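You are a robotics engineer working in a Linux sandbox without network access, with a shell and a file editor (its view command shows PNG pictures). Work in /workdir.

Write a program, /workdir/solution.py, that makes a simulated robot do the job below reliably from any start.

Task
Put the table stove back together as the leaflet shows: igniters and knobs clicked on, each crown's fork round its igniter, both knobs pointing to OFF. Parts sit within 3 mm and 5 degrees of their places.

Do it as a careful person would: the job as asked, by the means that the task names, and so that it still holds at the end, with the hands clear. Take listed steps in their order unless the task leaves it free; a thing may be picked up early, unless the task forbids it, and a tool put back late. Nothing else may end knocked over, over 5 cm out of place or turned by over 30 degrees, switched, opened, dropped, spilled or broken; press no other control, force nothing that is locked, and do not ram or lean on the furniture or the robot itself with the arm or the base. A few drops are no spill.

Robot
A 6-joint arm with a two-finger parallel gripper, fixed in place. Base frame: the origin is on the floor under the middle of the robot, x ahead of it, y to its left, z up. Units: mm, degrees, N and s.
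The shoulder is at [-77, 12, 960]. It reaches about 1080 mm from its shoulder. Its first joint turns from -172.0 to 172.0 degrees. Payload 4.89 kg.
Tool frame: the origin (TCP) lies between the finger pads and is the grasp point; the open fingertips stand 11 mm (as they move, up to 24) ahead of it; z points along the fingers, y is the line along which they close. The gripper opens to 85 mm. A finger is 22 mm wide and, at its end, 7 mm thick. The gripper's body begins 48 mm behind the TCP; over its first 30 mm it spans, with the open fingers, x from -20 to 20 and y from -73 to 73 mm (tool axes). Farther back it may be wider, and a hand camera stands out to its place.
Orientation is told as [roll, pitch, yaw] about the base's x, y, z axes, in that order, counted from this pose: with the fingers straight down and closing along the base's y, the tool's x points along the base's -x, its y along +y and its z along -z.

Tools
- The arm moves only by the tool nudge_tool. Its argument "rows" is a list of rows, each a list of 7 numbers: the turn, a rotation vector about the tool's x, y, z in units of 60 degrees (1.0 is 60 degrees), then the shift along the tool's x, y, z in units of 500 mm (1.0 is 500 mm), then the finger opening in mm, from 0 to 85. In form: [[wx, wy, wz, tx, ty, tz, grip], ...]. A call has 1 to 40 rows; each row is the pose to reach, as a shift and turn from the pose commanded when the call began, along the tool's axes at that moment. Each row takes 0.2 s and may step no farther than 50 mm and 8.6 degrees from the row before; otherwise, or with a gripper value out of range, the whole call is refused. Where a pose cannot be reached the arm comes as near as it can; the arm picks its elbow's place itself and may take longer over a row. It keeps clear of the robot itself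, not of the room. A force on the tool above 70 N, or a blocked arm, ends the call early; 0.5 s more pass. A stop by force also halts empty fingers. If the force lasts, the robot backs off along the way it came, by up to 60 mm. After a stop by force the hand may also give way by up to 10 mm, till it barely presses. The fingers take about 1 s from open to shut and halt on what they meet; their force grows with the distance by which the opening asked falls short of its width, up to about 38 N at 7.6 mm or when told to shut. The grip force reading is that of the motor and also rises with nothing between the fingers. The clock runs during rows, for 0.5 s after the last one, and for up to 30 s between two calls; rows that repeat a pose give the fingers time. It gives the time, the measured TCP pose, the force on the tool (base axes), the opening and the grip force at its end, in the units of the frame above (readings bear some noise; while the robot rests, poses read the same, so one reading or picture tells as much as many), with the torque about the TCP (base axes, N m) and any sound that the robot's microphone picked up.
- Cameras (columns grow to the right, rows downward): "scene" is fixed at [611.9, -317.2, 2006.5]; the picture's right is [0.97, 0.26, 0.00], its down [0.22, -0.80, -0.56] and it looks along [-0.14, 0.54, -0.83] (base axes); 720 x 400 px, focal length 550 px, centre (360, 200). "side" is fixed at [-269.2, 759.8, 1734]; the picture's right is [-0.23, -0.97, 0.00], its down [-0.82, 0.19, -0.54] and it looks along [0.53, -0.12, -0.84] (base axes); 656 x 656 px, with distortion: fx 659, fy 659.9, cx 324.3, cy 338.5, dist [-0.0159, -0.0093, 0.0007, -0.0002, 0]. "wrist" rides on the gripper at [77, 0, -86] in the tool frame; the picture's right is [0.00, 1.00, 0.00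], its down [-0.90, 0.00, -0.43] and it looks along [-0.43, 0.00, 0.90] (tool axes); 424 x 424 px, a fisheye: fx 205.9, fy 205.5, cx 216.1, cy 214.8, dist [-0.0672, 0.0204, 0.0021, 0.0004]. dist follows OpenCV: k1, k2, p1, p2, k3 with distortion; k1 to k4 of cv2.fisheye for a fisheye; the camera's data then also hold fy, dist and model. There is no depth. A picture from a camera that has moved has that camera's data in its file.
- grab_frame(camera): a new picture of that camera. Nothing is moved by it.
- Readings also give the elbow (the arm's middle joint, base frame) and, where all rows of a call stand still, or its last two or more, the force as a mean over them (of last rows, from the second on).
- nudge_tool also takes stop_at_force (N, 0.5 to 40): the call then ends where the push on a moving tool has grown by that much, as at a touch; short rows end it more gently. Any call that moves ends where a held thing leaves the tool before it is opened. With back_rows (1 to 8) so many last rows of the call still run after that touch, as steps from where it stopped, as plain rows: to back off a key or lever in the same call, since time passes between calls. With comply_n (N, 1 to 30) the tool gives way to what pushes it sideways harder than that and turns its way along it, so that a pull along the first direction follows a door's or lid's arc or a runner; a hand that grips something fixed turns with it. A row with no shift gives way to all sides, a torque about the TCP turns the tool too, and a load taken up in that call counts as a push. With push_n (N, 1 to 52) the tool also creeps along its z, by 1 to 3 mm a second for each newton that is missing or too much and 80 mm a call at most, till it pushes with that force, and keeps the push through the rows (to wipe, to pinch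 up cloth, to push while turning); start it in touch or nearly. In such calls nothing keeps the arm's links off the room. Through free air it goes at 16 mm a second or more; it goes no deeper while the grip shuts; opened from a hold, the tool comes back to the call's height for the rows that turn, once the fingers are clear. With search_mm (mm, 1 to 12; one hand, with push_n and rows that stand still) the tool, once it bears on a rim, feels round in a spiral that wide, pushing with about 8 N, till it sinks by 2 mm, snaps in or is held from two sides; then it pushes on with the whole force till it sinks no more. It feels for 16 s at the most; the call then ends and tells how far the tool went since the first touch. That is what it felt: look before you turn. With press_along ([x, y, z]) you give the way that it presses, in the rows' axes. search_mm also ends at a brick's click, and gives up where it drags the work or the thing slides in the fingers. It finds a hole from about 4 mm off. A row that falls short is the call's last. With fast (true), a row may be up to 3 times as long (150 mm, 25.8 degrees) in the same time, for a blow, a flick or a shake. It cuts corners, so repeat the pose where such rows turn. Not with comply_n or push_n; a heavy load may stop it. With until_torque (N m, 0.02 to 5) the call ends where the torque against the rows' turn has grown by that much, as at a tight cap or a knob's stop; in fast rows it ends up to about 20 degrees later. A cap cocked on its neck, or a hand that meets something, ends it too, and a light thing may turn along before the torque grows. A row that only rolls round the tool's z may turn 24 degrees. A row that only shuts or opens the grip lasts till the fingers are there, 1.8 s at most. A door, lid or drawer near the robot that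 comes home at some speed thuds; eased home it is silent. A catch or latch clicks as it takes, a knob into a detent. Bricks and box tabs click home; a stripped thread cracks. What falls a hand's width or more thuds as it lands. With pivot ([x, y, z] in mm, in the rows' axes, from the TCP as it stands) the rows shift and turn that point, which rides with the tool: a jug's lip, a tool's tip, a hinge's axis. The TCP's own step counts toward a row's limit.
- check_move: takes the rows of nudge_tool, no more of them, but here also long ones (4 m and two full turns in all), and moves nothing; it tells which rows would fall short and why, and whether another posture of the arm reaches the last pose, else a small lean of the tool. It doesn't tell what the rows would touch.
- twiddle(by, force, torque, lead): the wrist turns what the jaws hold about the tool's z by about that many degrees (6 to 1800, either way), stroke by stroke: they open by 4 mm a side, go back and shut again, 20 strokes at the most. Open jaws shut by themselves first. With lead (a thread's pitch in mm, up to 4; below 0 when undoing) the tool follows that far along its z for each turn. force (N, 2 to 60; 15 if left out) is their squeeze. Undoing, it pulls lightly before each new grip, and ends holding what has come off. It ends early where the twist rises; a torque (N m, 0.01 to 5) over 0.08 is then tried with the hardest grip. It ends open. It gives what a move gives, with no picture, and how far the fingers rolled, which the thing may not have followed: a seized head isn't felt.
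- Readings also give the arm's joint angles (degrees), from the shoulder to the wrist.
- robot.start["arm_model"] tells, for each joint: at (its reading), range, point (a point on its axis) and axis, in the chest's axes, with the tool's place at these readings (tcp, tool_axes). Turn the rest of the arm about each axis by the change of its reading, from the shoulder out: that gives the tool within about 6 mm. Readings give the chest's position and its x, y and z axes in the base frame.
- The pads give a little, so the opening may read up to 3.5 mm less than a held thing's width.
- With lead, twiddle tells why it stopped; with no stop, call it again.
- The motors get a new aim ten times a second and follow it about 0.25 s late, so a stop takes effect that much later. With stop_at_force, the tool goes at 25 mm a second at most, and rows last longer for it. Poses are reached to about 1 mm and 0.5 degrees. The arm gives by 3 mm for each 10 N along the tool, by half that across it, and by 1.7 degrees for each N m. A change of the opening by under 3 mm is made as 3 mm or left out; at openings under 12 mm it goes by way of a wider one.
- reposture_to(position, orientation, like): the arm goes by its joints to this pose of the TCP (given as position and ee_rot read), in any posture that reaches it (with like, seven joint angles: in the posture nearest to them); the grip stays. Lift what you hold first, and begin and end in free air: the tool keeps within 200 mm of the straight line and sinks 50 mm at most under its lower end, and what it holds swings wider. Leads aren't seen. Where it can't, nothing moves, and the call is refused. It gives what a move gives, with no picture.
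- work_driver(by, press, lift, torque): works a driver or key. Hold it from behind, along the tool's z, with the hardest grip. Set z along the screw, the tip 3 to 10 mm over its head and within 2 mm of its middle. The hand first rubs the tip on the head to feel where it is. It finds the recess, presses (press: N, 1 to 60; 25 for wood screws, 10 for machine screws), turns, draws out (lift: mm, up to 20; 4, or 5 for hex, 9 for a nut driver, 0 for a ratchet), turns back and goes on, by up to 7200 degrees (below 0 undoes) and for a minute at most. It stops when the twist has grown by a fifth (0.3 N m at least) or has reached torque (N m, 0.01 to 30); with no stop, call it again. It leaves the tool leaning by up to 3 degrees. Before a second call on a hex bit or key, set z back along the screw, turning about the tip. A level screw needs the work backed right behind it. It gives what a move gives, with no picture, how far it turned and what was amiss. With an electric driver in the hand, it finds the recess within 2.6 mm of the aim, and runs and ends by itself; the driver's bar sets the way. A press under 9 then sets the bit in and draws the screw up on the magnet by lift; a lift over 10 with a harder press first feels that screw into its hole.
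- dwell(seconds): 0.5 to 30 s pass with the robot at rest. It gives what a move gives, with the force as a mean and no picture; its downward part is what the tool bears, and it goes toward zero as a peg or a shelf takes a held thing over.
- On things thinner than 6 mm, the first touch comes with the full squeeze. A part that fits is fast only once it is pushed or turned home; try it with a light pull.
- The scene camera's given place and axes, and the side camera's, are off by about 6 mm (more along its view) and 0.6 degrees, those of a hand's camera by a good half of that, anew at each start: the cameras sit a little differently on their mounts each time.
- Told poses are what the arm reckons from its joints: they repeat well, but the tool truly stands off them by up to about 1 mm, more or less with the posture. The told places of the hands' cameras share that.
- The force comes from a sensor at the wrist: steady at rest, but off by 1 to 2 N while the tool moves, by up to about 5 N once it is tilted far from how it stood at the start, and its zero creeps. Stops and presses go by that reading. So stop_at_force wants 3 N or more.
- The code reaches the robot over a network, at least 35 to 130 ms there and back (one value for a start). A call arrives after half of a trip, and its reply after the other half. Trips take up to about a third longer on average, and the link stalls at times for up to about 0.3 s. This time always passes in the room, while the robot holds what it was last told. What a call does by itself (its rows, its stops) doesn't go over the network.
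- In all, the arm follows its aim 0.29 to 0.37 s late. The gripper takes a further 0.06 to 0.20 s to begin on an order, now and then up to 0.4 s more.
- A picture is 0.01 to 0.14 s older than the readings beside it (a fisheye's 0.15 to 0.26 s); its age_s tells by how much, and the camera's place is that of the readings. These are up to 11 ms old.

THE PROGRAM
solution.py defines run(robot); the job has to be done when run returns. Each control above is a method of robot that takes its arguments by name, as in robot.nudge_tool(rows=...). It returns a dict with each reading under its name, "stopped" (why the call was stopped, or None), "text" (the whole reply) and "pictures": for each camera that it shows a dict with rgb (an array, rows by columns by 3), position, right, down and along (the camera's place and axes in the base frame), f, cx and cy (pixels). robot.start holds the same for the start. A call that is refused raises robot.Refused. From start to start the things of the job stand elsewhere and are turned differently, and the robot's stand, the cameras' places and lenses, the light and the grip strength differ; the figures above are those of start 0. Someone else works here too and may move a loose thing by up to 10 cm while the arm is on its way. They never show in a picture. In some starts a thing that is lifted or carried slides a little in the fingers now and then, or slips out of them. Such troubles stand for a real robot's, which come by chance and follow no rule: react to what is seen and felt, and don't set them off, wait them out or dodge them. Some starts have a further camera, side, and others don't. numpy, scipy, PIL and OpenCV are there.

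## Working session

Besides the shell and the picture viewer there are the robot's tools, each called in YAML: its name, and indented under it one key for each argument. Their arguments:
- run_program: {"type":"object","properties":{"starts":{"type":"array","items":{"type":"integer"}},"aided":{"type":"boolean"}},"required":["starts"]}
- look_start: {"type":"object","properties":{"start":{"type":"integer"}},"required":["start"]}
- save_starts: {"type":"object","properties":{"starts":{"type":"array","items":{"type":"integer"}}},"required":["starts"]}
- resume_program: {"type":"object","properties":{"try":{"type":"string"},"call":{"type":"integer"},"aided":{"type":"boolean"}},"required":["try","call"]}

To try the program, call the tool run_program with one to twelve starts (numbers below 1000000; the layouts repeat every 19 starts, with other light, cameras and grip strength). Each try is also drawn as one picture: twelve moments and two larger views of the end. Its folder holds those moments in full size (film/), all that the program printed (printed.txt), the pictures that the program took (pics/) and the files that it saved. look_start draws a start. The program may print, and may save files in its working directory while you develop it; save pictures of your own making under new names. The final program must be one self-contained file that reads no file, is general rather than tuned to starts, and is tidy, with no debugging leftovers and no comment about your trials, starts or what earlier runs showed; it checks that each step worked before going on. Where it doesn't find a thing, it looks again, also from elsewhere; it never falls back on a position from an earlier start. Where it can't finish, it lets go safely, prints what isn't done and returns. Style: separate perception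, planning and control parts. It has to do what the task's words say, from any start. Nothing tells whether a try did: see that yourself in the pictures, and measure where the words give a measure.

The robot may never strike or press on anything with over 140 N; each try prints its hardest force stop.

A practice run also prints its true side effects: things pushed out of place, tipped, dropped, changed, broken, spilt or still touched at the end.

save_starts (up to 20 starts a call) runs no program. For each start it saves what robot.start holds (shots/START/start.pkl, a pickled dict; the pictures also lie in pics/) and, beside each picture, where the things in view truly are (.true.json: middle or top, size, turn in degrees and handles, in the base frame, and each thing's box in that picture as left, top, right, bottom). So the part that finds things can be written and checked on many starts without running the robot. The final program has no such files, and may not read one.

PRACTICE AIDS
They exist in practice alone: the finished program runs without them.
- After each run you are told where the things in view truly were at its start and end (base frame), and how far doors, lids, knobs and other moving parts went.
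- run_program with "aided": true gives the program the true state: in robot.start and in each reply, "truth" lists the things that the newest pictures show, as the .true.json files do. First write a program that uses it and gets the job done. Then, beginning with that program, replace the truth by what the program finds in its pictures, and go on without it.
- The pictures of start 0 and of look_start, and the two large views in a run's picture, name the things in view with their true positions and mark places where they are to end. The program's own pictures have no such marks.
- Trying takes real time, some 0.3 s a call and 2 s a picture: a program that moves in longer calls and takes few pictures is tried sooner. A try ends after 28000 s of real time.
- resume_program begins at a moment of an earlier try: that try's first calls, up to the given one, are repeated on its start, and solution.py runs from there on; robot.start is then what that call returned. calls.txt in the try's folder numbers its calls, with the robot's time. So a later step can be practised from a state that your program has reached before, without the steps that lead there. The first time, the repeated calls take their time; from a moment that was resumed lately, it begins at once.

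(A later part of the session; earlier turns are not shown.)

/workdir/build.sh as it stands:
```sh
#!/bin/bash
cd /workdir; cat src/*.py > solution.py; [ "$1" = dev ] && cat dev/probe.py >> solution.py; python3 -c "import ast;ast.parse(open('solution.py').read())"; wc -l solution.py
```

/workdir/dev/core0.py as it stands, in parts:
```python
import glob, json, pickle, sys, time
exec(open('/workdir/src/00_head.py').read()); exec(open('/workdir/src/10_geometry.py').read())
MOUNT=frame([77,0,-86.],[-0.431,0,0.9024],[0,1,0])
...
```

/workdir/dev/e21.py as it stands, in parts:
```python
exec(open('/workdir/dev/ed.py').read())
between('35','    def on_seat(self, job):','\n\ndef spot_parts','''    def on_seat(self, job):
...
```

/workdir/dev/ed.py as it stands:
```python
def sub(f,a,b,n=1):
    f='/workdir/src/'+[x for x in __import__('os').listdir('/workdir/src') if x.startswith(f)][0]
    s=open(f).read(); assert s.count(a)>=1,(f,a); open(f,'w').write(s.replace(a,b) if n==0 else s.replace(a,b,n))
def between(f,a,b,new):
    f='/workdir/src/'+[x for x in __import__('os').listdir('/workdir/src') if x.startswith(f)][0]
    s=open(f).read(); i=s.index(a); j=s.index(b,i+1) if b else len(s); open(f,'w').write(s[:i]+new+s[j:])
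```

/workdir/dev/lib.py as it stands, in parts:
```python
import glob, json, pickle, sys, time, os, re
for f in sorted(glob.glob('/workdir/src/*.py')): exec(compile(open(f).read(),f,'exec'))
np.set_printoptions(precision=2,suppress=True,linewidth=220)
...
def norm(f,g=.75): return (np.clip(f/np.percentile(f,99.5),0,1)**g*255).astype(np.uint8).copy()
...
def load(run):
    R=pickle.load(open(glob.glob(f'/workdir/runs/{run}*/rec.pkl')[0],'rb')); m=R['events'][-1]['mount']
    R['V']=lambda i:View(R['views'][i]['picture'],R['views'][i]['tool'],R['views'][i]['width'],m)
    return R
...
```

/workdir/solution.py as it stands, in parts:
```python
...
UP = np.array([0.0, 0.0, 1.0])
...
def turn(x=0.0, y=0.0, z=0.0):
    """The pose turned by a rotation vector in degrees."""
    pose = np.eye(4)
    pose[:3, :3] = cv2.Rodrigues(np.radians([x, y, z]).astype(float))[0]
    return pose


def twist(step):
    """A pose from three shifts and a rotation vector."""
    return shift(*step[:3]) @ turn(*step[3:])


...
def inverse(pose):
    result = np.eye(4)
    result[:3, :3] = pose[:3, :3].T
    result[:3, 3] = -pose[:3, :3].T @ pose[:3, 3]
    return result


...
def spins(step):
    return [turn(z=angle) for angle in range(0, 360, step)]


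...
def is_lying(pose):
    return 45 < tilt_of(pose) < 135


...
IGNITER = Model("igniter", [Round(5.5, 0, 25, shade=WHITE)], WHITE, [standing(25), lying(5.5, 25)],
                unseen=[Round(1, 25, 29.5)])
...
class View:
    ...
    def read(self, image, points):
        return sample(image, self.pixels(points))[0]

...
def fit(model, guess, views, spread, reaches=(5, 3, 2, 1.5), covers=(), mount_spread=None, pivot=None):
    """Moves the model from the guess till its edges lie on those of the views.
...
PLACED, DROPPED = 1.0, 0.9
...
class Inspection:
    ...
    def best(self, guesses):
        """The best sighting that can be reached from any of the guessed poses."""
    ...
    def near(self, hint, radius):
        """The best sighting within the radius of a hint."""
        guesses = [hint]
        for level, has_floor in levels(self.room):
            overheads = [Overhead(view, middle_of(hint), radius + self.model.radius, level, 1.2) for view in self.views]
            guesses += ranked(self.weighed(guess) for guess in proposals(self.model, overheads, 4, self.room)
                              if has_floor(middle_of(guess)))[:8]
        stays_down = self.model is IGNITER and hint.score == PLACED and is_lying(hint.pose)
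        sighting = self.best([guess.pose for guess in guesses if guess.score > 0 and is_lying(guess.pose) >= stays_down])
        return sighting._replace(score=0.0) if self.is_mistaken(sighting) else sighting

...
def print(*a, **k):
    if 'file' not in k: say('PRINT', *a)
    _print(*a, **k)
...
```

```bash
cd /workdir && grep -n "small burner's igniter" -A32 runs/021_start80/log.txt | sed -n 1,40p | cut -c1-220; echo; grep -v "call {\|darkness\|plan seats\|picked\|inserted\|hold " runs/021_start88/log.txt | cut -c1-200
```

```text
28:[97 t206] ===== small burner's igniter
29-[102 t217] examine [26, 27] hint 0.44 NONE [ 540.1 -161.7  -50.6] 3s
30-[108 t232] examine [28, 29] hint 0.35 NONE [-84.4 282.7 -41.1] 3s
31-[116 t247] examine [30, 31] hint 0.32 NONE [-141.3  328.5  -41.1] 3s
32-[125 t264] examine [32, 33] hint 0.31 igniter at [ 91.2 342.1 -54.4] tilt 90 score 0.18 ERR [334.7 -94.6  -4.4] truetilt 67 axisdot -73.4 3s
33-[136 t281] survey 0 32 mats True leaflet True
34-[142 t298] examine [39, 40] hint 0.51 NONE [ 540.6 -161.6  -50.9] 4s
35-[148 t314] examine [41, 42, 43] hint 0.51 NONE [ 540.6 -161.6  -50.9] 5s
36-[152 t329] examine [44, 45] hint 0.40 igniter at [-84.6   4.2   8.5] tilt 90 score 0.23 ERR [ 15.4  -7.1 -11.6] truetilt 0 axisdot 16.8 3s
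37-[156 t338] examine [46, 47] hint 0.23 NONE [-82.6   5.3   8.5] 4s
38-[163 t354] examine [48, 49] hint 0.39 igniter at [-212.6  173.3  -49.4] tilt 68 score 0.66 ERR [0.5 0.9 0.5] truetilt 67 axisdot -0.7 2s
39-[163 t354] plan seats=False cost 6.9 graspcost 0.2 open 23 lean 12 posture [790.5  67.5] took 0.4
40-[170 t369]    call {'stop_at_force': 4} [-208.5  171.7  -22.4] F [-0.5, 0.3, 0.1] w 23.0 stopped in row 9: F
41:[171 t373] PRINT small burner's igniter: the fingers have met something beside the igniter
42-[179 t387] examine [51, 52] hint 0.66 igniter at [-212.1  173.1  -49.7] tilt 69 score 0.53 ERR [0.7 0.4 0.2] truetilt 67 axisdot -0.0 2s
43-[179 t387] plan seats=False cost 9.2 graspcost 0.2 open 23 lean 12 posture [ 794.8 -106.7] took 0.3
44-[186 t401]    call {'stop_at_force': 4} [-207.8  173.   -23.5] F [0.6, 2.1, -0.2] w 22.7 stopped in row 9: F
45:[187 t405] PRINT small burner's igniter: the fingers have met something beside the igniter
46-[195 t421] examine [54, 55] hint 0.66 igniter at [-212.4  172.8  -49.2] tilt 67 score 0.44 ERR [0.4 0.5 0.7] truetilt 67 axisdot -0.5 2s
47-[195 t421] plan seats=False cost 12.7 graspcost 2.4 open 23 lean 26 posture [795.3  73.3] took 0.6
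48-[204 t442] picked 10.9
49-[209 t456]    call {'stop_at_force': 3} [  7.5 -84.3  29. ] F [-0.3, -0.4, 0.6] w 10.9 stopped in row 9: F
50-[211 t461] put down igniter at [  3.  -81.7   5.4] tilt 90 score 1.00 ERR [  16.6 -129.8  -14.7] truetilt 0 axisdot -96.8
51-[216 t469] examine [57, 58] hint 1.00 igniter at [ -2.3 -81.6   5.3] tilt 90 score 0.62 ERR [-2.1  3.   0.2] truetilt 90 axisdot -3.6 2s
52-[224 t486] darkness 0.15
53-[224 t486] darkness 0.75
54-[224 t486] ends igniter at [  2.1 -81.4   5.3] tilt 90 score 0.62 ERR [1.2 0.  0.2] truetilt 90 axisdot -0.9
55-[224 t486] plan seats=False cost 6.6 graspcost 0.0 open 23 lean 50 posture [564.4 -50.9] took 3.0
56-[232 t503] picked 10.9
57-[237 t513]    call {'stop_at_force': 3} [  -0.1 -101.6   31. ] F [-1.4, -1.9, 0.5] w 10.9 stopped in row 8: F
58-[239 t518] put down igniter at [ -0.1 -82.2  15.2] tilt 0 score 1.00 ERR [-1.   1.  10.1] truetilt 90
59-[244 t528] examine [62, 63] hint 1.00 igniter at [  0.6 -82.4  14.7] tilt 0 score 0.50 ERR [0.4 0.4 0.6] truetilt 0 2s
60-[244 t528] darkness 0.23
61-[244 t528] darkness 0.11
62-[244 t528] ends igniter at [  0.6 -82.4  14.7] tilt 0 score 0.50 ERR [0.4 0.4 0.6] truetilt 0
63-[244 t528] plan seats=True cost 0.0 graspcost 0.0 open 27 lean 0 posture [535.1  -7.4] took 0.6
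64-[251 t542] picked 10.9
65-[255 t547] hold 65 moved [0. 0. 0.] [ 0.  0. -0.] igniter at [99.7 -0.9 34.5] tilt 0 score 1.00 ERR [0.1 0.9 0.4] truetilt 1
66-[257 t548]    call {'stop_at_force': 4} [100.4  -0.6  44.2] F [-0.6, -0.8, 1.6] w 10.9 stopped in row 9: F
67-[258 t551]    call {'stop_at_force': 24} [100.3  -0.5  43. ] F [-1.1, -0.8, 4.1] w 10.9 heard: snap | stopped in row 11: F

[18 t32] stove [422.6 578.6 800.2   0.    0.  -45. ] mount [ 2.6  0.1 -6.4 -0.  -0.3  0.1]
[28 t46] survey 0 29 mats True leaflet True
[28 t46] ===== large burner's igniter
[32 t74] examine [12, 13] hint 0.78 igniter at [244.7  77.5 -46.6] tilt 90 score 0.87 ERR [-3.7  2.2  0.6] truetilt 90 axisdot -4.3 2s
[45 t98] put down igniter at [ -2.5 -81.8   5.5] tilt 90 score 1.00 ERR [-291.    64.5   52.7] truetilt 90 axisdot -284.0
[49 t105] examine [15, 16] hint 1.00 igniter at [ -2.3 -82.    5.3] tilt 90 score 0.63 ERR [-3.   3.3  0.5] truetilt 90 axisdot -4.2 2s
[57 t121] ends igniter at [  2.  -80.7   5.3] tilt 90 score 0.63 ERR [0.9 1.1 0.5] truetilt 90 axisdot -0.3
[72 t151] put down igniter at [  0.  -81.7  15.6] tilt 0 score 1.00 ERR [-1.1  1.8 10.8] truetilt 90
[77 t161] examine [20, 21] hint 1.00 igniter at [ -0.  -82.7  14.8] tilt 0 score 0.61 ERR [0.1 0.1 1. ] truetilt 0 2s
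[77 t161] ends igniter at [ -0.  -82.7  14.8] tilt 0 score 0.61 ERR [0.1 0.1 1. ] truetilt 0
[96 t197] SEATED igniter at [-99.9  -1.7  19.7] tilt 0 score 0.65 ERR [-0.3  0.2 -0.1] truetilt 0
[96 t197] ===== small burner's igniter
[106 t225] examine [26, 27] hint 0.60 igniter at [-196.5  195.2  -54.5] tilt 90 score 0.67 ERR [2.9 2.7 0.7] truetilt 90 axisdot -4.0 2s
[123 t270] put down igniter at [  1.9 -81.5   5.6] tilt 90 score 1.00 ERR [  14.9 -128.2  -14.2] truetilt 0 axisdot -77.2
[128 t279] examine [29, 30] hint 1.00 igniter at [ -2.5 -81.7   5.3] tilt 90 score 0.63 ERR [0.7 0.8 0.6] truetilt 90 axisdot 0.3 1s
[136 t296] ends igniter at [ -2.5 -81.7   5.3] tilt 90 score 0.63 ERR [0.7 0.8 0.6] truetilt 90 axisdot 0.3
[152 t334] put down igniter at [ -0.1 -81.5  15.4] tilt 0 score 1.00 ERR [ 2.6 -0.9 10.6] truetilt 90
[157 t343] examine [34, 35] hint 1.00 igniter at [  0.8 -81.9  14.7] tilt 0 score 0.55 ERR [-0.1 -0.7  1. ] truetilt 0 2s
[157 t343] ends igniter at [  0.8 -81.9  14.7] tilt 0 score 0.55 ERR [-0.1 -0.7  1. ] truetilt 0
[177 t380] SEATED igniter at [100.9  -1.5  19.8] tilt 0 score 0.49 ERR [-0.3 -0.5  0.1] truetilt 0
[177 t380] ===== large burner's drip ring
[182 t389] examine [40, 41] hint 0.76 drip ring at [ 410.5 -112.7  -46.8] tilt 0 score 0.66 ERR [-0.1 -0.1 -0.5] truetilt 0 3s
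[202 t444] SEATED drip ring at [-99.8  34.9   5.4] tilt 0 score 0.55 ERR [-0.1 -0.3 -0.1] truetilt 0
[202 t444] ===== small burner's drip ring
[207 t453] examine [46, 47] hint 0.58 drip ring at [-409.7  -75.2  -47.3] tilt 0 score 0.58 ERR [ 0.1  0.5 -0.8] truetilt 0 16s
[214 t491] PRINT small burner's drip ring: the drip ring has slipped out of the fingers
[219 t500] examine [49, 50] hint 0.90 drip ring at [-412.5  -77.5  -47.4] tilt 0 score 0.58 ERR [ 0.5 -0.1 -0.9] truetilt 0 17s
[240 t577] NOT SEATED drip ring at [98.7 36.8  4.7] tilt 0 score 0.12 ERR [ 6.2 -6.1 -3.8] truetilt 3
[244 t583] examine [55, 56] hint 1.00 drip ring at [90.9 36.8  8.5] tilt 3 score 0.44 ERR [ 0.7 -0.5 -0. ] truetilt 3 134s
[264 t650] SEATED drip ring at [100.3  35.5   5.8] tilt 0 score 0.54 ERR [-0.5  0.9  0.1] truetilt 0
[264 t650] ===== large burner's mixer tube
[268 t657] examine [61, 62] hint 0.66 mixer tube at [270.1 -59.7 -39.6] tilt 0 score 0.74 ERR [ 0.3  0.5 -0.3] truetilt 0 2s
[296 t729] SEATED mixer tube at [-100.3   34.1   17.6] tilt 0 score 0.65 ERR [-0.4 -0.4 -0.2] truetilt 0
[296 t729] ===== small burner's mixer tube
[300 t736] examine [68, 69] hint 0.62 mixer tube at [-269.8  -60.4  -39.3] tilt 0 score 0.79 ERR [ 0.1 -0.  -0.1] truetilt 0 2s
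[319 t775] SEATED mixer tube at [100.2  34.7  17.7] tilt 0 score 0.62 ERR [-0.2 -0.4 -0.1] truetilt 0
[319 t775] ===== large burner's crown
[324 t784] examine [74, 75] hint 0.66 large crown at [-263.2   44.6  -42.1] tilt 0 score 0.69 ERR [-0.3 -0.5  0.1] truetilt 0 dyaw 0.3 14s
[343 t830] SEATED large crown at [-99.9  28.4  26.9] tilt 0 score 0.56 ERR [ 0.2 -0.5  0.3] truetilt 0 dyaw -0.8
[343 t830] ===== small burner's crown
[348 t840] examine [80, 81] hint 0.67 small crown at [270.1   9.1 -42. ] tilt 0 score 0.65 ERR [-0.1  0.   0.3] truetilt 0 dyaw 0.1 12s
[367 t885] SEATED small crown at [100.3  25.9  26.7] tilt 0 score 0.57 ERR [-0.3  0.1 -0. ] truetilt 0 dyaw 0.4
[367 t885] ===== large burner's cap
[372 t895] examine [86, 87] hint 0.93 large cap at [-269.9  146.6  -45.9] tilt 0 score 0.88 ERR [-0.5  0.3 -1.5] truetilt 0 2s
[379 t910] PRINT large burner's cap: the large cap has slipped out of the fingers
[384 t918] examine [89, 90] hint 0.90 large cap at [-269.9  146.5  -45.8] tilt 0 score 0.88 ERR [-0.6  0.3 -1.5] truetilt 0 2s
[403 t954] SEATED large cap at [-100.8   35.4   38.5] tilt 0 score 0.57 ERR [-0.8 -0.1 -1.2] truetilt 0
[403 t954] ===== small burner's cap
[408 t964] examine [95, 96] hint 0.93 small cap at [292.1 143.8 -45.5] tilt 0 score 0.85 ERR [ 0.2  0.  -1.3] truetilt 0 2s
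[411 t972] PRINT small burner's cap: the small cap is no longer where it was seen
[416 t980] examine [98, 99] hint 0.93 small cap at [256.9 150.6 -45.4] tilt 0 score 0.92 ERR [ 0.2 -0.3 -1.2] truetilt 0 1s
[420 t988] examine [100, 101] hint 0.92 small cap at [256.9 150.4 -45.6] tilt 0 score 0.84 ERR [ 0.  -0.4 -1.4] truetilt 0 2s
[439 t1023] SEATED small cap at [100.   35.3  38.7] tilt 0 score 0.65 ERR [ 0.   0.2 -1.1] truetilt 0
[439 t1023] ===== large burner's pan support
[443 t1031] examine [106, 107] hint 0.88 pan support at [426.3 114.4 -22.2] tilt 0 score 0.90 ERR [-0.4  0.2  0.9] truetilt 0 dyaw -0.3 6s
[461 t1071] SEATED pan support at [-99.3  35.7  29.8] tilt 0 score 0.63 ERR [ 0.4 -0.1  1.1] truetilt 0 dyaw 0.0
[461 t1071] ===== small burner's pan support
[467 t1082] examine [112, 113] hint 0.85 pan support at [-414.   167.7  -22.5] tilt 0 score 0.88 ERR [-0.6 -0.1  0.9] truetilt 0 dyaw -0.4 7s
[475 t1103] PRINT small burner's pan support: the pan support has slipped out of the fingers
[479 t1110] examine [115, 116] hint 0.90 pan support at [-359.   157.1  -22.5] tilt 0 score 0.85 ERR [-0.2  0.5  0.9] truetilt 0 dyaw -0.4 10s
[484 t1130] examine [117, 118] hint 0.85 pan support at [-358.9  156.8  -22.2] tilt 0 score 0.88 ERR [-0.4  0.2  1.1] truetilt 0 dyaw -0.4 8s
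[502 t1173] SEATED pan support at [100.   35.7  29.9] tilt 0 score 0.66 ERR [0.2 0.7 1.2] truetilt 0 dyaw 0.1
[502 t1173] ===== large burner's knob
[507 t1182] examine [123, 124] hint 0.79 knob at [ 275.7 -122.9  -38.2] tilt 0 score 0.84 ERR [0.4 0.3 1. ] truetilt 0 dyaw 1.1 14s
[518 t1218] stovefit True [ 0.6 -0.8 -0.   0.  -0.   0.1]
[529 t1243] SEATED knob at [-100.1  -87.    13.7] tilt 0 score 0.79 ERR [-0.2  0.2 -0. ] truetilt 0 dyaw -0.3
[529 t1243] ===== small burner's knob
[534 t1251] examine [129, 130] hint 0.67 knob at [-245.2 -111.8  -38.6] tilt 0 score 0.81 ERR [-0.5  0.   0.7] truetilt 0 dyaw 0.9 13s
[557 t1314] SEATED knob at [100.6 -87.3  14. ] tilt 0 score 0.79 ERR [ 0.3 -0.4  0.3] truetilt 0 dyaw -0.3
[561 t1322] SEATED large cap at [-100.3   35.6   38.5] tilt 0 score 0.52 ERR [-0.8 -0.5 -1.2] truetilt 0
[565 t1329] SEATED small cap at [99.9 36.2 38.5] tilt 0 score 0.61 ERR [ 0.1  0.4 -1.2] truetilt 0
[569 t1336] SEATED pan support at [-98.9  36.   29.7] tilt 0 score 0.63 ERR [ 0.4 -0.3  1.1] truetilt 0 dyaw 0.0
[573 t1343] SEATED pan support at [99.8 36.4 29.7] tilt 0 score 0.66 ERR [0.2 0.5 1. ] truetilt 0 dyaw 0.1
[577 t1351] SEATED knob at [-99.5 -87.2  13.5] tilt 0 score 0.81 ERR [-0.1  0.1 -0.1] truetilt 0 dyaw 0.3
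[581 t1358] SEATED knob at [100.3 -87.3  13.8] tilt 0 score 0.82 ERR [ 0.  -0.2  0.1] truetilt 0 dyaw -0.8
[581 t1358] PRINT The stove is assembled.
```

View /workdir/runs/021_start88/film.png

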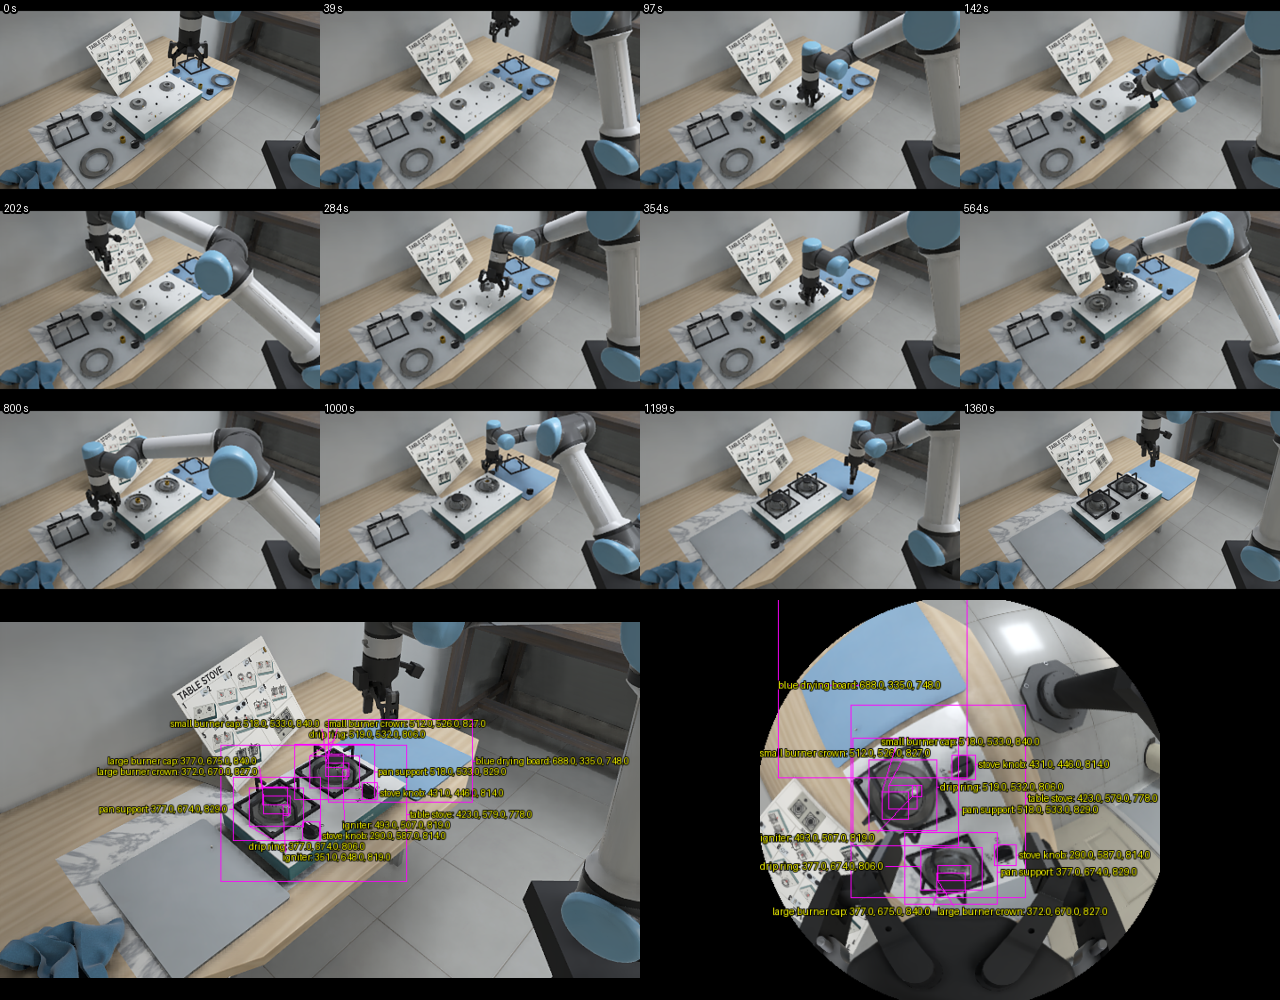

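```bash
cd /workdir && ./build.sh && awk 'length>120{print FILENAME": "FNR": "$0}' src/*.py; python3 - <<'E'
import re,ast
s=open('/workdir/solution.py').read(); t=ast.parse(s)
names=set()
for n in ast.walk(t):
    if isinstance(n,(ast.FunctionDef,ast.ClassDef)): names.add(n.name)
for n in t.body:
    if isinstance(n,ast.Assign):
        for x in ast.walk(n.targets[0]):
            if isinstance(x,ast.Name): names.add(x.id)
    if isinstance(n,(ast.Import,ast.ImportFrom)):
        for a in n.names: names.add(a.asname or a.name)
for n in sorted(names):
    if len(re.findall(r'\b'+n+r'\b',s))<2: print('unused',n)
for m in re.finditer(r'(\n+)# ={20,}\n# (.*)\n# ={20,}(\n+)(.{12})',s): print(len(m.group(1))-1,len(m.group(3))-1,m.group(2),'|',m.group(4))
E
python3 -m pyflakes solution.py 2>&1 | head; python3 -m pycodestyle --max-line-length=120 solution.py 2>&1 | head
```

```text
2003 solution.py
src/35_search.py: 216:         return [pose @ middle @ spin @ turn(x=angle) @ inverse(middle @ spin) for angle in angles for spin in spins(step)]
src/35_search.py: 275:         sighting = self.best([guess.pose for guess in guesses if guess.score > 0 and is_lying(guess.pose) >= stays_down])
src/35_search.py: 376:         fits = [fit(model, pads @ twist(slide) @ in_pads, [view], [1.5, 0.7, 1, 1, 2, 1.5], (5, 4, 3, 2, 1.5), pivot=pads)
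src/35_search.py: 394:     places = np.array([x * across + (end + z) * UP for x, z in product(np.arange(-3, 3.1, 0.5), np.arange(-4, 4.1, 0.5))])
unused run
1 1 Geometry | UP = np.arra
2 1 Perception: pictures, and fitting models to their edges | NOMINAL_MOUN
1 1 Perception: what is known of the room | Sighting = n
2 2 Perception: finding things | @lru_cache(m
2 1 Planning | FINGERS_DOWN
2 2 Control: the arm | class Setbac
1 1 Control: the job | MOVES_PER_PA
python3.13: No module named pyflakes
python3.13: No module named pycodestyle
```

```bash
cd /workdir && cat > dev/e22.py <<'E'
exec(open('/workdir/dev/ed.py').read())
import glob
sub('35','''        return [pose @ middle @ spin @ turn(x=angle) @ inverse(middle @ spin) for angle in angles for spin in spins(step)]''','''        return [pose @ middle @ spin @ turn(x=angle) @ inverse(middle @ spin)
                for angle, spin in product(angles, spins(step))]''')
sub('35','''        stays_down = self.model is IGNITER and hint.score == PLACED and is_lying(hint.pose)
        sighting = self.best([guess.pose for guess in guesses if guess.score > 0 and is_lying(guess.pose) >= stays_down])
''','''        if self.model is IGNITER and hint.score == PLACED and is_lying(hint.pose):
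            guesses = [guess for guess in guesses if is_lying(guess.pose)]
        sighting = self.best([guess.pose for guess in guesses if guess.score > 0])
''')
sub('35','''        fits = [fit(model, pads @ twist(slide) @ in_pads, [view], [1.5, 0.7, 1, 1, 2, 1.5], (5, 4, 3, 2, 1.5), pivot=pads)
                for slide in slides]''','''        fits = [fit(model, pads @ twist(slide) @ in_pads, [view], [1.5, 0.7, 1, 1, 2, 1.5], (5, 4, 3, 2, 1.5),
                    pivot=pads) for slide in slides]''')
sub('35','''    places = np.array([x * across + (end + z) * UP for x, z in product(np.arange(-3, 3.1, 0.5), np.arange(-4, 4.1, 0.5))])''','''    places = np.array([x * across + (end + z) * UP for x in np.arange(-3, 3.1, 0.5) for z in np.arange(-4, 4.1, 0.5)])''')
for f in sorted(glob.glob('/workdir/src/*.py')):
    s=open(f).read().strip('\n')+'\n'
    open(f,'w').write(s if f.endswith('00_head.py') else '\n\n'+s)
E
python3 dev/e22.py; ./build.sh && awk 'length>120{print FILENAME": "FNR": "$0}' src/*.py; head -20 solution.py; grep -n "^# ====" -B3 solution.py | sed -n 1,30p | cut -c1-80
```

```text
2008 solution.py
"""Reassembles a two-burner table stove as its leaflet shows."""

import re
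from collections import namedtuple
from contextlib import suppress
from functools import lru_cache
from itertools import combinations, product

import cv2
import numpy as np
from scipy.spatial.transform import Rotation


# ======================================================================================
# Geometry
# ======================================================================================

UP = np.array([0.0, 0.0, 1.0])


11-from scipy.spatial.transform import Rotation
12-
13-
14:# ===========================================================================
15-# Geometry
16:# ===========================================================================
--
241-    return np.min([solid.distance(apply(inverse(solid.pose), points)) for so
242-
243-
244:# ==========================================================================
245-# Models (mm). A part's origin is the middle of its underside, its z points 
246-# The stove's origin is the middle of its top, its x points to the small bur
247:# ==========================================================================
--
414-JOBS = leaflet_jobs()
415-
416-
417:# ==========================================================================
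418-# Perception: pictures, and fitting models to their edges
419:# ==========================================================================
--
605-    return Fit(pose, support, min(agreement[np.equal(sides, side)].mean() fo
606-
607-
608:# ==========================================================================
609-# Perception: what is known of the room
610:# ==========================================================================
--
785-        return ramp(buried, 0.45, 0.2) * 0.85 ** doubts
```

run_program:
  starts: [101,102,103,104,105,106]

```text
start 101: the program ran to its end; ended at 1160 s after 513 calls; force stops 0; side effects: none; picture: runs/022_start101/film.png
truly, at the start (base frame, mm): table stove middle [423.0, 508.0, 778.0], turned -45.0 degrees; drip ring middle [80.0, 745.0, 754.0], turned -45.0 degrees; mixer tube middle [177.0, 666.0, 761.0], turned 73.0 degrees; large burner crown middle [240.0, 707.0, 758.0], turned -45.0 degrees; large burner cap middle [365.0, 817.0, 756.0], turned 179.0 degrees; pan support middle [231.0, 895.0, 777.0], turned -134.0 degrees; drip ring middle [660.0, 165.0, 754.0], turned -45.0 degrees; mixer tube middle [551.0, 139.0, 753.0], turned 40.0 degrees; small burner crown middle [591.0, 311.0, 758.0], turned 100.0 degrees; small burner cap middle [711.0, 433.0, 756.0], turned -29.0 degrees; pan support middle [823.0, 267.0, 777.0], turned -139.0 degrees; igniter middle [278.0, 786.0, 753.0], turned 93.0 degrees; stove knob middle [133.0, 570.0, 760.0], turned -171.0 degrees; igniter middle [761.0, 389.0, 753.0], turned 143.0 degrees; stove knob middle [493.0, 199.0, 758.0], turned 121.0 degrees; blue drying board middle [688.0, 264.0, 748.0], turned -45.0 degrees
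truly, at the end (base frame, mm): table stove middle [423.0, 508.0, 778.0], turned -45.0 degrees; drip ring middle [519.0, 462.0, 806.0], turned -90.0 degrees; mixer tube middle [377.0, 603.0, 818.0], turned 73.0 degrees; large burner crown middle [373.0, 599.0, 827.0], turned -47.0 degrees; large burner cap middle [377.0, 603.0, 840.0], turned 179.0 degrees; pan support middle [518.0, 462.0, 829.0], turned -135.0 degrees; drip ring middle [377.0, 603.0, 806.0], turned 0.0 degrees; mixer tube middle [518.0, 462.0, 818.0], turned 70.0 degrees; small burner crown middle [512.0, 456.0, 827.0], turned -45.0 degrees; small burner cap middle [518.0, 462.0, 840.0], turned -29.0 degrees; pan support middle [378.0, 603.0, 829.0], turned -135.0 degrees; igniter middle [493.0, 436.0, 819.0], turned -143.0 degrees; stove knob middle [290.0, 516.0, 814.0], turned -45.0 degrees; igniter middle [351.0, 578.0, 819.0], turned 75.0 degrees; stove knob middle [431.0, 375.0, 814.0], turned -45.0 degrees; blue drying board middle [688.0, 264.0, 748.0], turned -45.0 degrees
large burner's igniter: the igniter is no longer where it was seen
The stove is assembled.

start 102: the program ran to its end; ended at 1167 s after 500 calls; force stops 0; side effects: none; picture: runs/022_start102/film.png
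truly, at the start (base frame, mm): table stove middle [387.0, 472.0, 778.0], turned -45.0 degrees; drip ring middle [44.0, 709.0, 754.0], turned -45.0 degrees; mixer tube middle [154.0, 621.0, 761.0], turned -45.0 degrees; large burner crown middle [205.0, 672.0, 758.0], turned -45.0 degrees; large burner cap middle [315.0, 762.0, 756.0], turned 65.0 degrees; pan support middle [192.0, 863.0, 777.0], turned 42.0 degrees; drip ring middle [615.0, 86.0, 754.0], turned -162.0 degrees; mixer tube middle [496.0, 244.0, 761.0], turned 112.0 degrees; small burner crown middle [585.0, 288.0, 758.0], turned -45.0 degrees; small burner cap middle [656.0, 443.0, 752.0], turned 110.0 degrees; pan support middle [827.0, 322.0, 775.0], turned -139.0 degrees; igniter middle [260.0, 660.0, 753.0], turned 45.0 degrees; stove knob middle [109.0, 542.0, 761.0], turned 99.0 degrees; igniter middle [685.0, 383.0, 753.0], turned 5.0 degrees; stove knob middle [476.0, 168.0, 761.0], turned -148.0 degrees; blue drying board middle [653.0, 229.0, 748.0], turned -45.0 degrees
truly, at the end (base frame, mm): table stove middle [387.0, 472.0, 778.0], turned -45.0 degrees; drip ring middle [482.0, 426.0, 806.0], turned -90.0 degrees; mixer tube middle [483.0, 427.0, 818.0], turned -89.0 degrees; large burner crown middle [336.0, 564.0, 827.0], turned -45.0 degrees; large burner cap middle [341.0, 568.0, 840.0], turned 65.0 degrees; pan support middle [342.0, 568.0, 829.0], turned 45.0 degrees; drip ring middle [341.0, 568.0, 806.0], turned -102.0 degrees; mixer tube middle [341.0, 568.0, 818.0], turned -143.0 degrees; small burner crown middle [477.0, 420.0, 827.0], turned -44.0 degrees; small burner cap middle [482.0, 427.0, 840.0], turned 144.0 degrees; pan support middle [483.0, 427.0, 829.0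], turned -135.0 degrees; igniter middle [457.0, 401.0, 819.0], turned -131.0 degrees; stove knob middle [254.0, 481.0, 814.0], turned -46.0 degrees; igniter middle [316.0, 542.0, 819.0], turned -157.0 degrees; stove knob middle [396.0, 339.0, 814.0], turned -45.0 degrees; blue drying board middle [653.0, 229.0, 748.0], turned -45.0 degrees
The stove is assembled.

start 103: the program ran to its end; ended at 1171 s after 532 calls; force stops 0; side effects: none; picture: runs/022_start103/film.png
truly, at the start (base frame, mm): table stove middle [493.0, 508.0, 778.0], turned -45.0 degrees; drip ring middle [150.0, 745.0, 754.0], turned -45.0 degrees; mixer tube middle [385.0, 725.0, 761.0], turned -30.0 degrees; large burner crown middle [281.0, 696.0, 758.0], turned -51.0 degrees; large burner cap middle [468.0, 806.0, 753.0], turned -170.0 degrees; pan support middle [273.0, 867.0, 777.0], turned -45.0 degrees; drip ring middle [730.0, 165.0, 754.0], turned -45.0 degrees; mixer tube middle [643.0, 213.0, 761.0], turned -175.0 degrees; small burner crown middle [691.0, 323.0, 758.0], turned -45.0 degrees; small burner cap middle [798.0, 446.0, 756.0], turned 172.0 degrees; pan support middle [885.0, 301.0, 777.0], turned -99.0 degrees; igniter middle [345.0, 767.0, 753.0], turned 93.0 degrees; stove knob middle [233.0, 610.0, 761.0], turned 136.0 degrees; igniter middle [712.0, 376.0, 753.0], turned 131.0 degrees; stove knob middle [559.0, 229.0, 761.0], turned -92.0 degrees; blue drying board middle [759.0, 264.0, 748.0], turned -45.0 degrees
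truly, at the end (base frame, mm): table stove middle [493.0, 508.0, 778.0], turned -45.0 degrees; drip ring middle [590.0, 462.0, 806.0], turned -90.0 degrees; large burner crown middle [443.0, 599.0, 827.0], turned -45.0 degrees; large burner cap middle [447.0, 603.0, 840.0], turned 180.0 degrees; pan support middle [589.0, 462.0, 829.0], turned -45.0 degrees; drip ring middle [448.0, 603.0, 806.0], turned 0.0 degrees; mixer tube middle [448.0, 603.0, 818.0], turned -130.0 degrees; small burner crown middle [583.0, 455.0, 827.0], turned -45.0 degrees; small burner cap middle [588.0, 462.0, 840.0], turned -175.0 degrees; pan support middle [448.0, 603.0, 829.0], turned -45.0 degrees; igniter middle [422.0, 578.0, 819.0], turned -146.0 degrees; stove knob middle [361.0, 516.0, 814.0], turned -45.0 degrees; igniter middle [563.0, 436.0, 819.0], turned -125.0 degrees; stove knob middle [502.0, 375.0, 814.0], turned -45.0 degrees; blue drying board middle [759.0, 264.0, 748.0], turned -45.0 degrees
small burner's crown: the small crown has slipped out of the fingers
small burner's cap: the small cap has slipped out of the fingers
small burner's pan support: the fingers have not closed on the pan support
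The stove is assembled.

start 104: the program ran to its end; ended at 1359 s after 536 calls; force stops 0; side effects: none; picture: runs/022_start104/film.png
truly, at the start (base frame, mm): table stove middle [387.0, 543.0, 778.0], turned -45.0 degrees; drip ring middle [44.0, 780.0, 754.0], turned -45.0 degrees; mixer tube middle [154.0, 692.0, 761.0], turned -45.0 degrees; large burner crown middle [205.0, 743.0, 758.0], turned -45.0 degrees; large burner cap middle [344.0, 859.0, 753.0], turned -177.0 degrees; pan support middle [167.0, 902.0, 777.0], turned -45.0 degrees; drip ring middle [602.0, 163.0, 754.0], turned -96.0 degrees; mixer tube middle [536.0, 310.0, 761.0], turned -45.0 degrees; small burner crown middle [585.0, 359.0, 758.0], turned -45.0 degrees; small burner cap middle [672.0, 472.0, 756.0], turned -151.0 degrees; pan support middle [843.0, 292.0, 775.0], turned -74.0 degrees; igniter middle [275.0, 783.0, 753.0], turned -86.0 degrees; stove knob middle [142.0, 553.0, 753.0], turned -38.0 degrees; igniter middle [586.0, 422.0, 753.0], turned -26.0 degrees; stove knob middle [510.0, 262.0, 761.0], turned -131.0 degrees
truly, at the end (base frame, mm): table stove middle [387.0, 543.0, 778.0], turned -45.0 degrees; drip ring middle [483.0, 497.0, 806.0], turned -90.0 degrees; mixer tube middle [483.0, 497.0, 818.0], turned -74.0 degrees; large burner crown middle [337.0, 634.0, 827.0], turned -45.0 degrees; large burner cap middle [341.0, 639.0, 840.0], turned 169.0 degrees; pan support middle [483.0, 497.0, 829.0], turned -45.0 degrees; drip ring middle [341.0, 638.0, 806.0], turned -31.0 degrees; mixer tube middle [341.0, 638.0, 818.0], turned 98.0 degrees; small burner crown middle [477.0, 491.0, 827.0], turned -45.0 degrees; small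 burner cap middle [483.0, 497.0, 840.0], turned -135.0 degrees; pan support middle [342.0, 639.0, 829.0], turned -45.0 degrees; igniter middle [457.0, 472.0, 819.0], turned -152.0 degrees; stove knob middle [254.0, 552.0, 814.0], turned -45.0 degrees; igniter middle [316.0, 613.0, 819.0], turned -140.0 degrees; stove knob middle [396.0, 410.0, 814.0], turned -45.0 degrees; blue drying board middle [653.0, 299.0, 748.0], turned -45.0 degrees
The stove is assembled.

start 105: the program ran to its end; ended at 1643 s after 592 calls; force stops 0; side effects: none; picture: runs/022_start105/film.png
truly, at the start (base frame, mm): table stove middle [485.0, 523.0, 778.0], turned 50.0 degrees; drip ring middle [151.0, 745.0, 754.0], turned -45.0 degrees; mixer tube middle [241.0, 654.0, 761.0], turned 79.0 degrees; large burner crown middle [311.0, 707.0, 758.0], turned -45.0 degrees; large burner cap middle [431.0, 810.0, 756.0], turned 135.0 degrees; pan support middle [273.0, 867.0, 777.0], turned -45.0 degrees; drip ring middle [717.0, 187.0, 754.0], turned -41.0 degrees; mixer tube middle [561.0, 296.0, 753.0], turned -166.0 degrees; small burner crown middle [691.0, 323.0, 758.0], turned -45.0 degrees; small burner cap middle [763.0, 450.0, 756.0], turned -9.0 degrees; pan support middle [902.0, 394.0, 775.0], turned 35.0 degrees; igniter middle [315.0, 605.0, 745.0], turned -113.0 degrees; stove knob middle [206.0, 593.0, 761.0], turned -72.0 degrees; igniter middle [738.0, 378.0, 762.0], turned -45.0 degrees; stove knob middle [558.0, 212.0, 759.0], turned -129.0 degrees; blue drying board middle [759.0, 264.0, 748.0], turned -45.0 degrees
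truly, at the end (base frame, mm): table stove middle [485.0, 523.0, 778.0], turned 50.0 degrees; drip ring middle [522.0, 622.0, 806.0], turned -85.0 degrees; mixer tube middle [393.0, 469.0, 818.0], turned 14.0 degrees; large burner crown middle [397.0, 465.0, 827.0], turned 50.0 degrees; large burner cap middle [394.0, 469.0, 840.0], turned 95.0 degrees; pan support middle [522.0, 623.0, 829.0], turned -40.0 degrees; drip ring middle [394.0, 470.0, 806.0], turned -5.0 degrees; mixer tube middle [521.0, 622.0, 818.0], turned -175.0 degrees; small burner crown middle [529.0, 616.0, 827.0], turned 50.0 degrees; small burner cap middle [522.0, 622.0, 840.0], turned -19.0 degrees; pan support middle [393.0, 469.0, 829.0], turned 50.0 degrees; igniter middle [550.0, 599.0, 819.0], turned 83.0 degrees; stove knob middle [488.0, 390.0, 814.0], turned 50.0 degrees; igniter middle [421.0, 446.0, 820.0], turned -85.0 degrees; stove knob middle [616.0, 543.0, 814.0], turned 50.0 degrees; table stove leaflet middle [787.0, 749.0, 873.0], turned -47.0 degrees
large burner's mixer tube: the mixer tube is no longer where it was seen
small burner's crown: the small crown has slipped out of the fingers
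small burner's cap: the hand has met something on its way
small burner's knob: the hand has met something on its way
The stove is assembled.

start 106: the program ran to its end; ended at 1016 s after 461 calls; force stops 0; side effects: none; picture: runs/022_start106/film.png
truly, at the start (base frame, mm): table stove middle [529.0, 543.0, 778.0], turned -45.0 degrees; drip ring middle [186.0, 780.0, 754.0], turned -45.0 degrees; mixer tube middle [296.0, 692.0, 761.0], turned -45.0 degrees; large burner crown middle [346.0, 742.0, 758.0], turned -45.0 degrees; large burner cap middle [442.0, 838.0, 756.0], turned -45.0 degrees; pan support middle [308.0, 902.0, 777.0], turned -45.0 degrees; drip ring middle [737.0, 184.0, 754.0], turned -124.0 degrees; mixer tube middle [677.0, 310.0, 761.0], turned -45.0 degrees; small burner crown middle [726.0, 359.0, 758.0], turned -45.0 degrees; small burner cap middle [815.0, 429.0, 756.0], turned -112.0 degrees; pan support middle [921.0, 320.0, 777.0], turned -107.0 degrees; igniter middle [399.0, 788.0, 762.0], turned -45.0 degrees; stove knob middle [247.0, 651.0, 761.0], turned -80.0 degrees; igniter middle [782.0, 492.0, 751.0], turned 173.0 degrees; stove knob middle [616.0, 258.0, 761.0], turned -145.0 degrees
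truly, at the end (base frame, mm): table stove middle [528.0, 541.0, 778.0], turned -45.0 degrees; drip ring middle [623.0, 494.0, 806.0], turned -90.0 degrees; mixer tube middle [624.0, 495.0, 818.0], turned -83.0 degrees; large burner crown middle [479.0, 633.0, 827.0], turned -46.0 degrees; large burner cap middle [484.0, 637.0, 840.0], turned -60.0 degrees; pan support middle [623.0, 495.0, 829.0], turned -46.0 degrees; drip ring middle [483.0, 637.0, 806.0], turned -96.0 degrees; mixer tube middle [483.0, 636.0, 818.0], turned -8.0 degrees; small burner crown middle [617.0, 489.0, 827.0], turned -46.0 degrees; small burner cap middle [623.0, 495.0, 840.0], turned -98.0 degrees; pan support middle [483.0, 637.0, 829.0], turned -46.0 degrees; igniter middle [457.0, 612.0, 819.0], turned -60.0 degrees; stove knob middle [395.0, 551.0, 814.0], turned -45.0 degrees; igniter middle [597.0, 469.0, 819.0], turned 110.0 degrees; stove knob middle [535.0, 408.0, 814.0], turned -45.0 degrees; blue drying board middle [794.0, 299.0, 748.0], turned -45.0 degrees
small burner's igniter: the hand has met something on its way
small burner's igniter: the fingers have not closed on the igniter
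The stove is assembled.
```

```bash
cd /workdir; ls runs/022_start105 runs/022_start105/pics | head -20; head -c 1500 runs/022_start105/calls.txt; echo; cat runs/022_start105/printed.txt
```

```text
runs/022_start105:
calls.txt
film
film.png
pics
printed.txt
solution.py

runs/022_start105/pics:
000_scene.json
000_scene.png
000_side.json
000_side.png
000_wrist.json
000_wrist.png
003_wrist.json
003_wrist.png
005_wrist.json
005_wrist.png
008_wrist.json
1 8.4 s nudge_tool
2 8.5 s grab_frame
3 11.9 s nudge_tool
4 12.0 s grab_frame
5 15.2 s nudge_tool
6 15.3 s grab_frame
7 20.3 s nudge_tool
8 20.4 s grab_frame
9 23.7 s nudge_tool
10 25.1 s nudge_tool
11 25.2 s grab_frame
12 26.2 s nudge_tool
13 28.3 s nudge_tool
14 29.7 s nudge_tool
15 29.8 s grab_frame
16 30.8 s nudge_tool
17 32.7 s nudge_tool
18 32.8 s grab_frame
19 37.0 s nudge_tool
20 37.1 s grab_frame
21 39.3 s nudge_tool
22 39.4 s grab_frame
23 41.8 s nudge_tool
24 41.9 s grab_frame
25 44.3 s nudge_tool
26 44.3 s grab_frame
27 46.5 s nudge_tool
28 46.7 s grab_frame
29 70.8 s nudge_tool
30 70.9 s grab_frame
31 75.5 s nudge_tool
32 75.6 s grab_frame
33 82.4 s nudge_tool
34 85.0 s nudge_tool
35 85.0 s grab_frame
36 86.1 s nudge_tool
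37 88.7 s nudge_tool
38 90.8 s nudge_tool
39 92.4 s nudge_tool
40 93.8 s nudge_tool
41 96.4 s nudge_tool
42 98.5 s nudge_tool
43 98.6 s grab_frame
44 99.8 s nudge_tool
45 102.3 s nudge_tool
46 104.7 s nudge_tool
47 106.3 s nudge_tool
48 107.9 s nudge_tool
49 109.8 s nudge_tool
50 109.9 s grab_frame
51 114.7 s nudge_tool
52 114.8 s grab_frame
53 116.7 s nudge_tool
54 118.4 s nudge_tool
55 118.5 s grab_frame
56 123.1 s nudge_tool
57 123.2 s grab_frame
58 127.0 s nudge_tool
59 130.9 s nudge_tool
60 131.1 s grab_frame
61 132.1 s nudge_tool
62 134.5 s nudge_tool
63 136.1 s nudge_tool
64 137.4 s nudge_tool
65 139.0 s nudge_tool
66 141.2 s nudge_tool
67 144.4 s nudge_tool
68 146.6 s nudge_tool
69 147.9 s nudge_tool
70 149.5 s nudge_tool
71 151.1 s nudg
large burner's mixer tube: the mixer tube is no longer where it was seen
small burner's crown: the small crown has slipped out of the fingers
small burner's cap: the hand has met something on its way
small burner's knob: the hand has met something on its way
The stove is assembled.
```

```bash
cd /workdir && ./build.sh dev && python3 - <<'E'
import glob,cv2,json,numpy as np
fs=sorted(glob.glob('runs/022_start103/pics/*_wrist.png'))
sel=[]
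for f in fs:
    p=np.array(json.load(open(f[:-3]+'json'))['position'])
    if np.linalg.norm(p[:2]-[588,462])<110 and 330<int(f.split('/')[-1][:3])<440: sel.append(f)
print(sel)
ims=[cv2.putText(cv2.imread(f),f[-13:-10],(5,20),0,.7,(0,255,255),2) for f in sel[-8:]]
while len(ims)%4: ims.append(ims[0]*0)
cv2.imwrite('tmp/u8.png',np.vstack([np.hstack(ims[i:i+4]) for i in range(0,len(ims),4)]))
E
```

```text
2084 solution.py
['runs/022_start103/pics/334_wrist.png', 'runs/022_start103/pics/347_wrist.png', 'runs/022_start103/pics/361_wrist.png', 'runs/022_start103/pics/367_wrist.png', 'runs/022_start103/pics/369_wrist.png', 'runs/022_start103/pics/433_wrist.png', 'runs/022_start103/pics/439_wrist.png']
```

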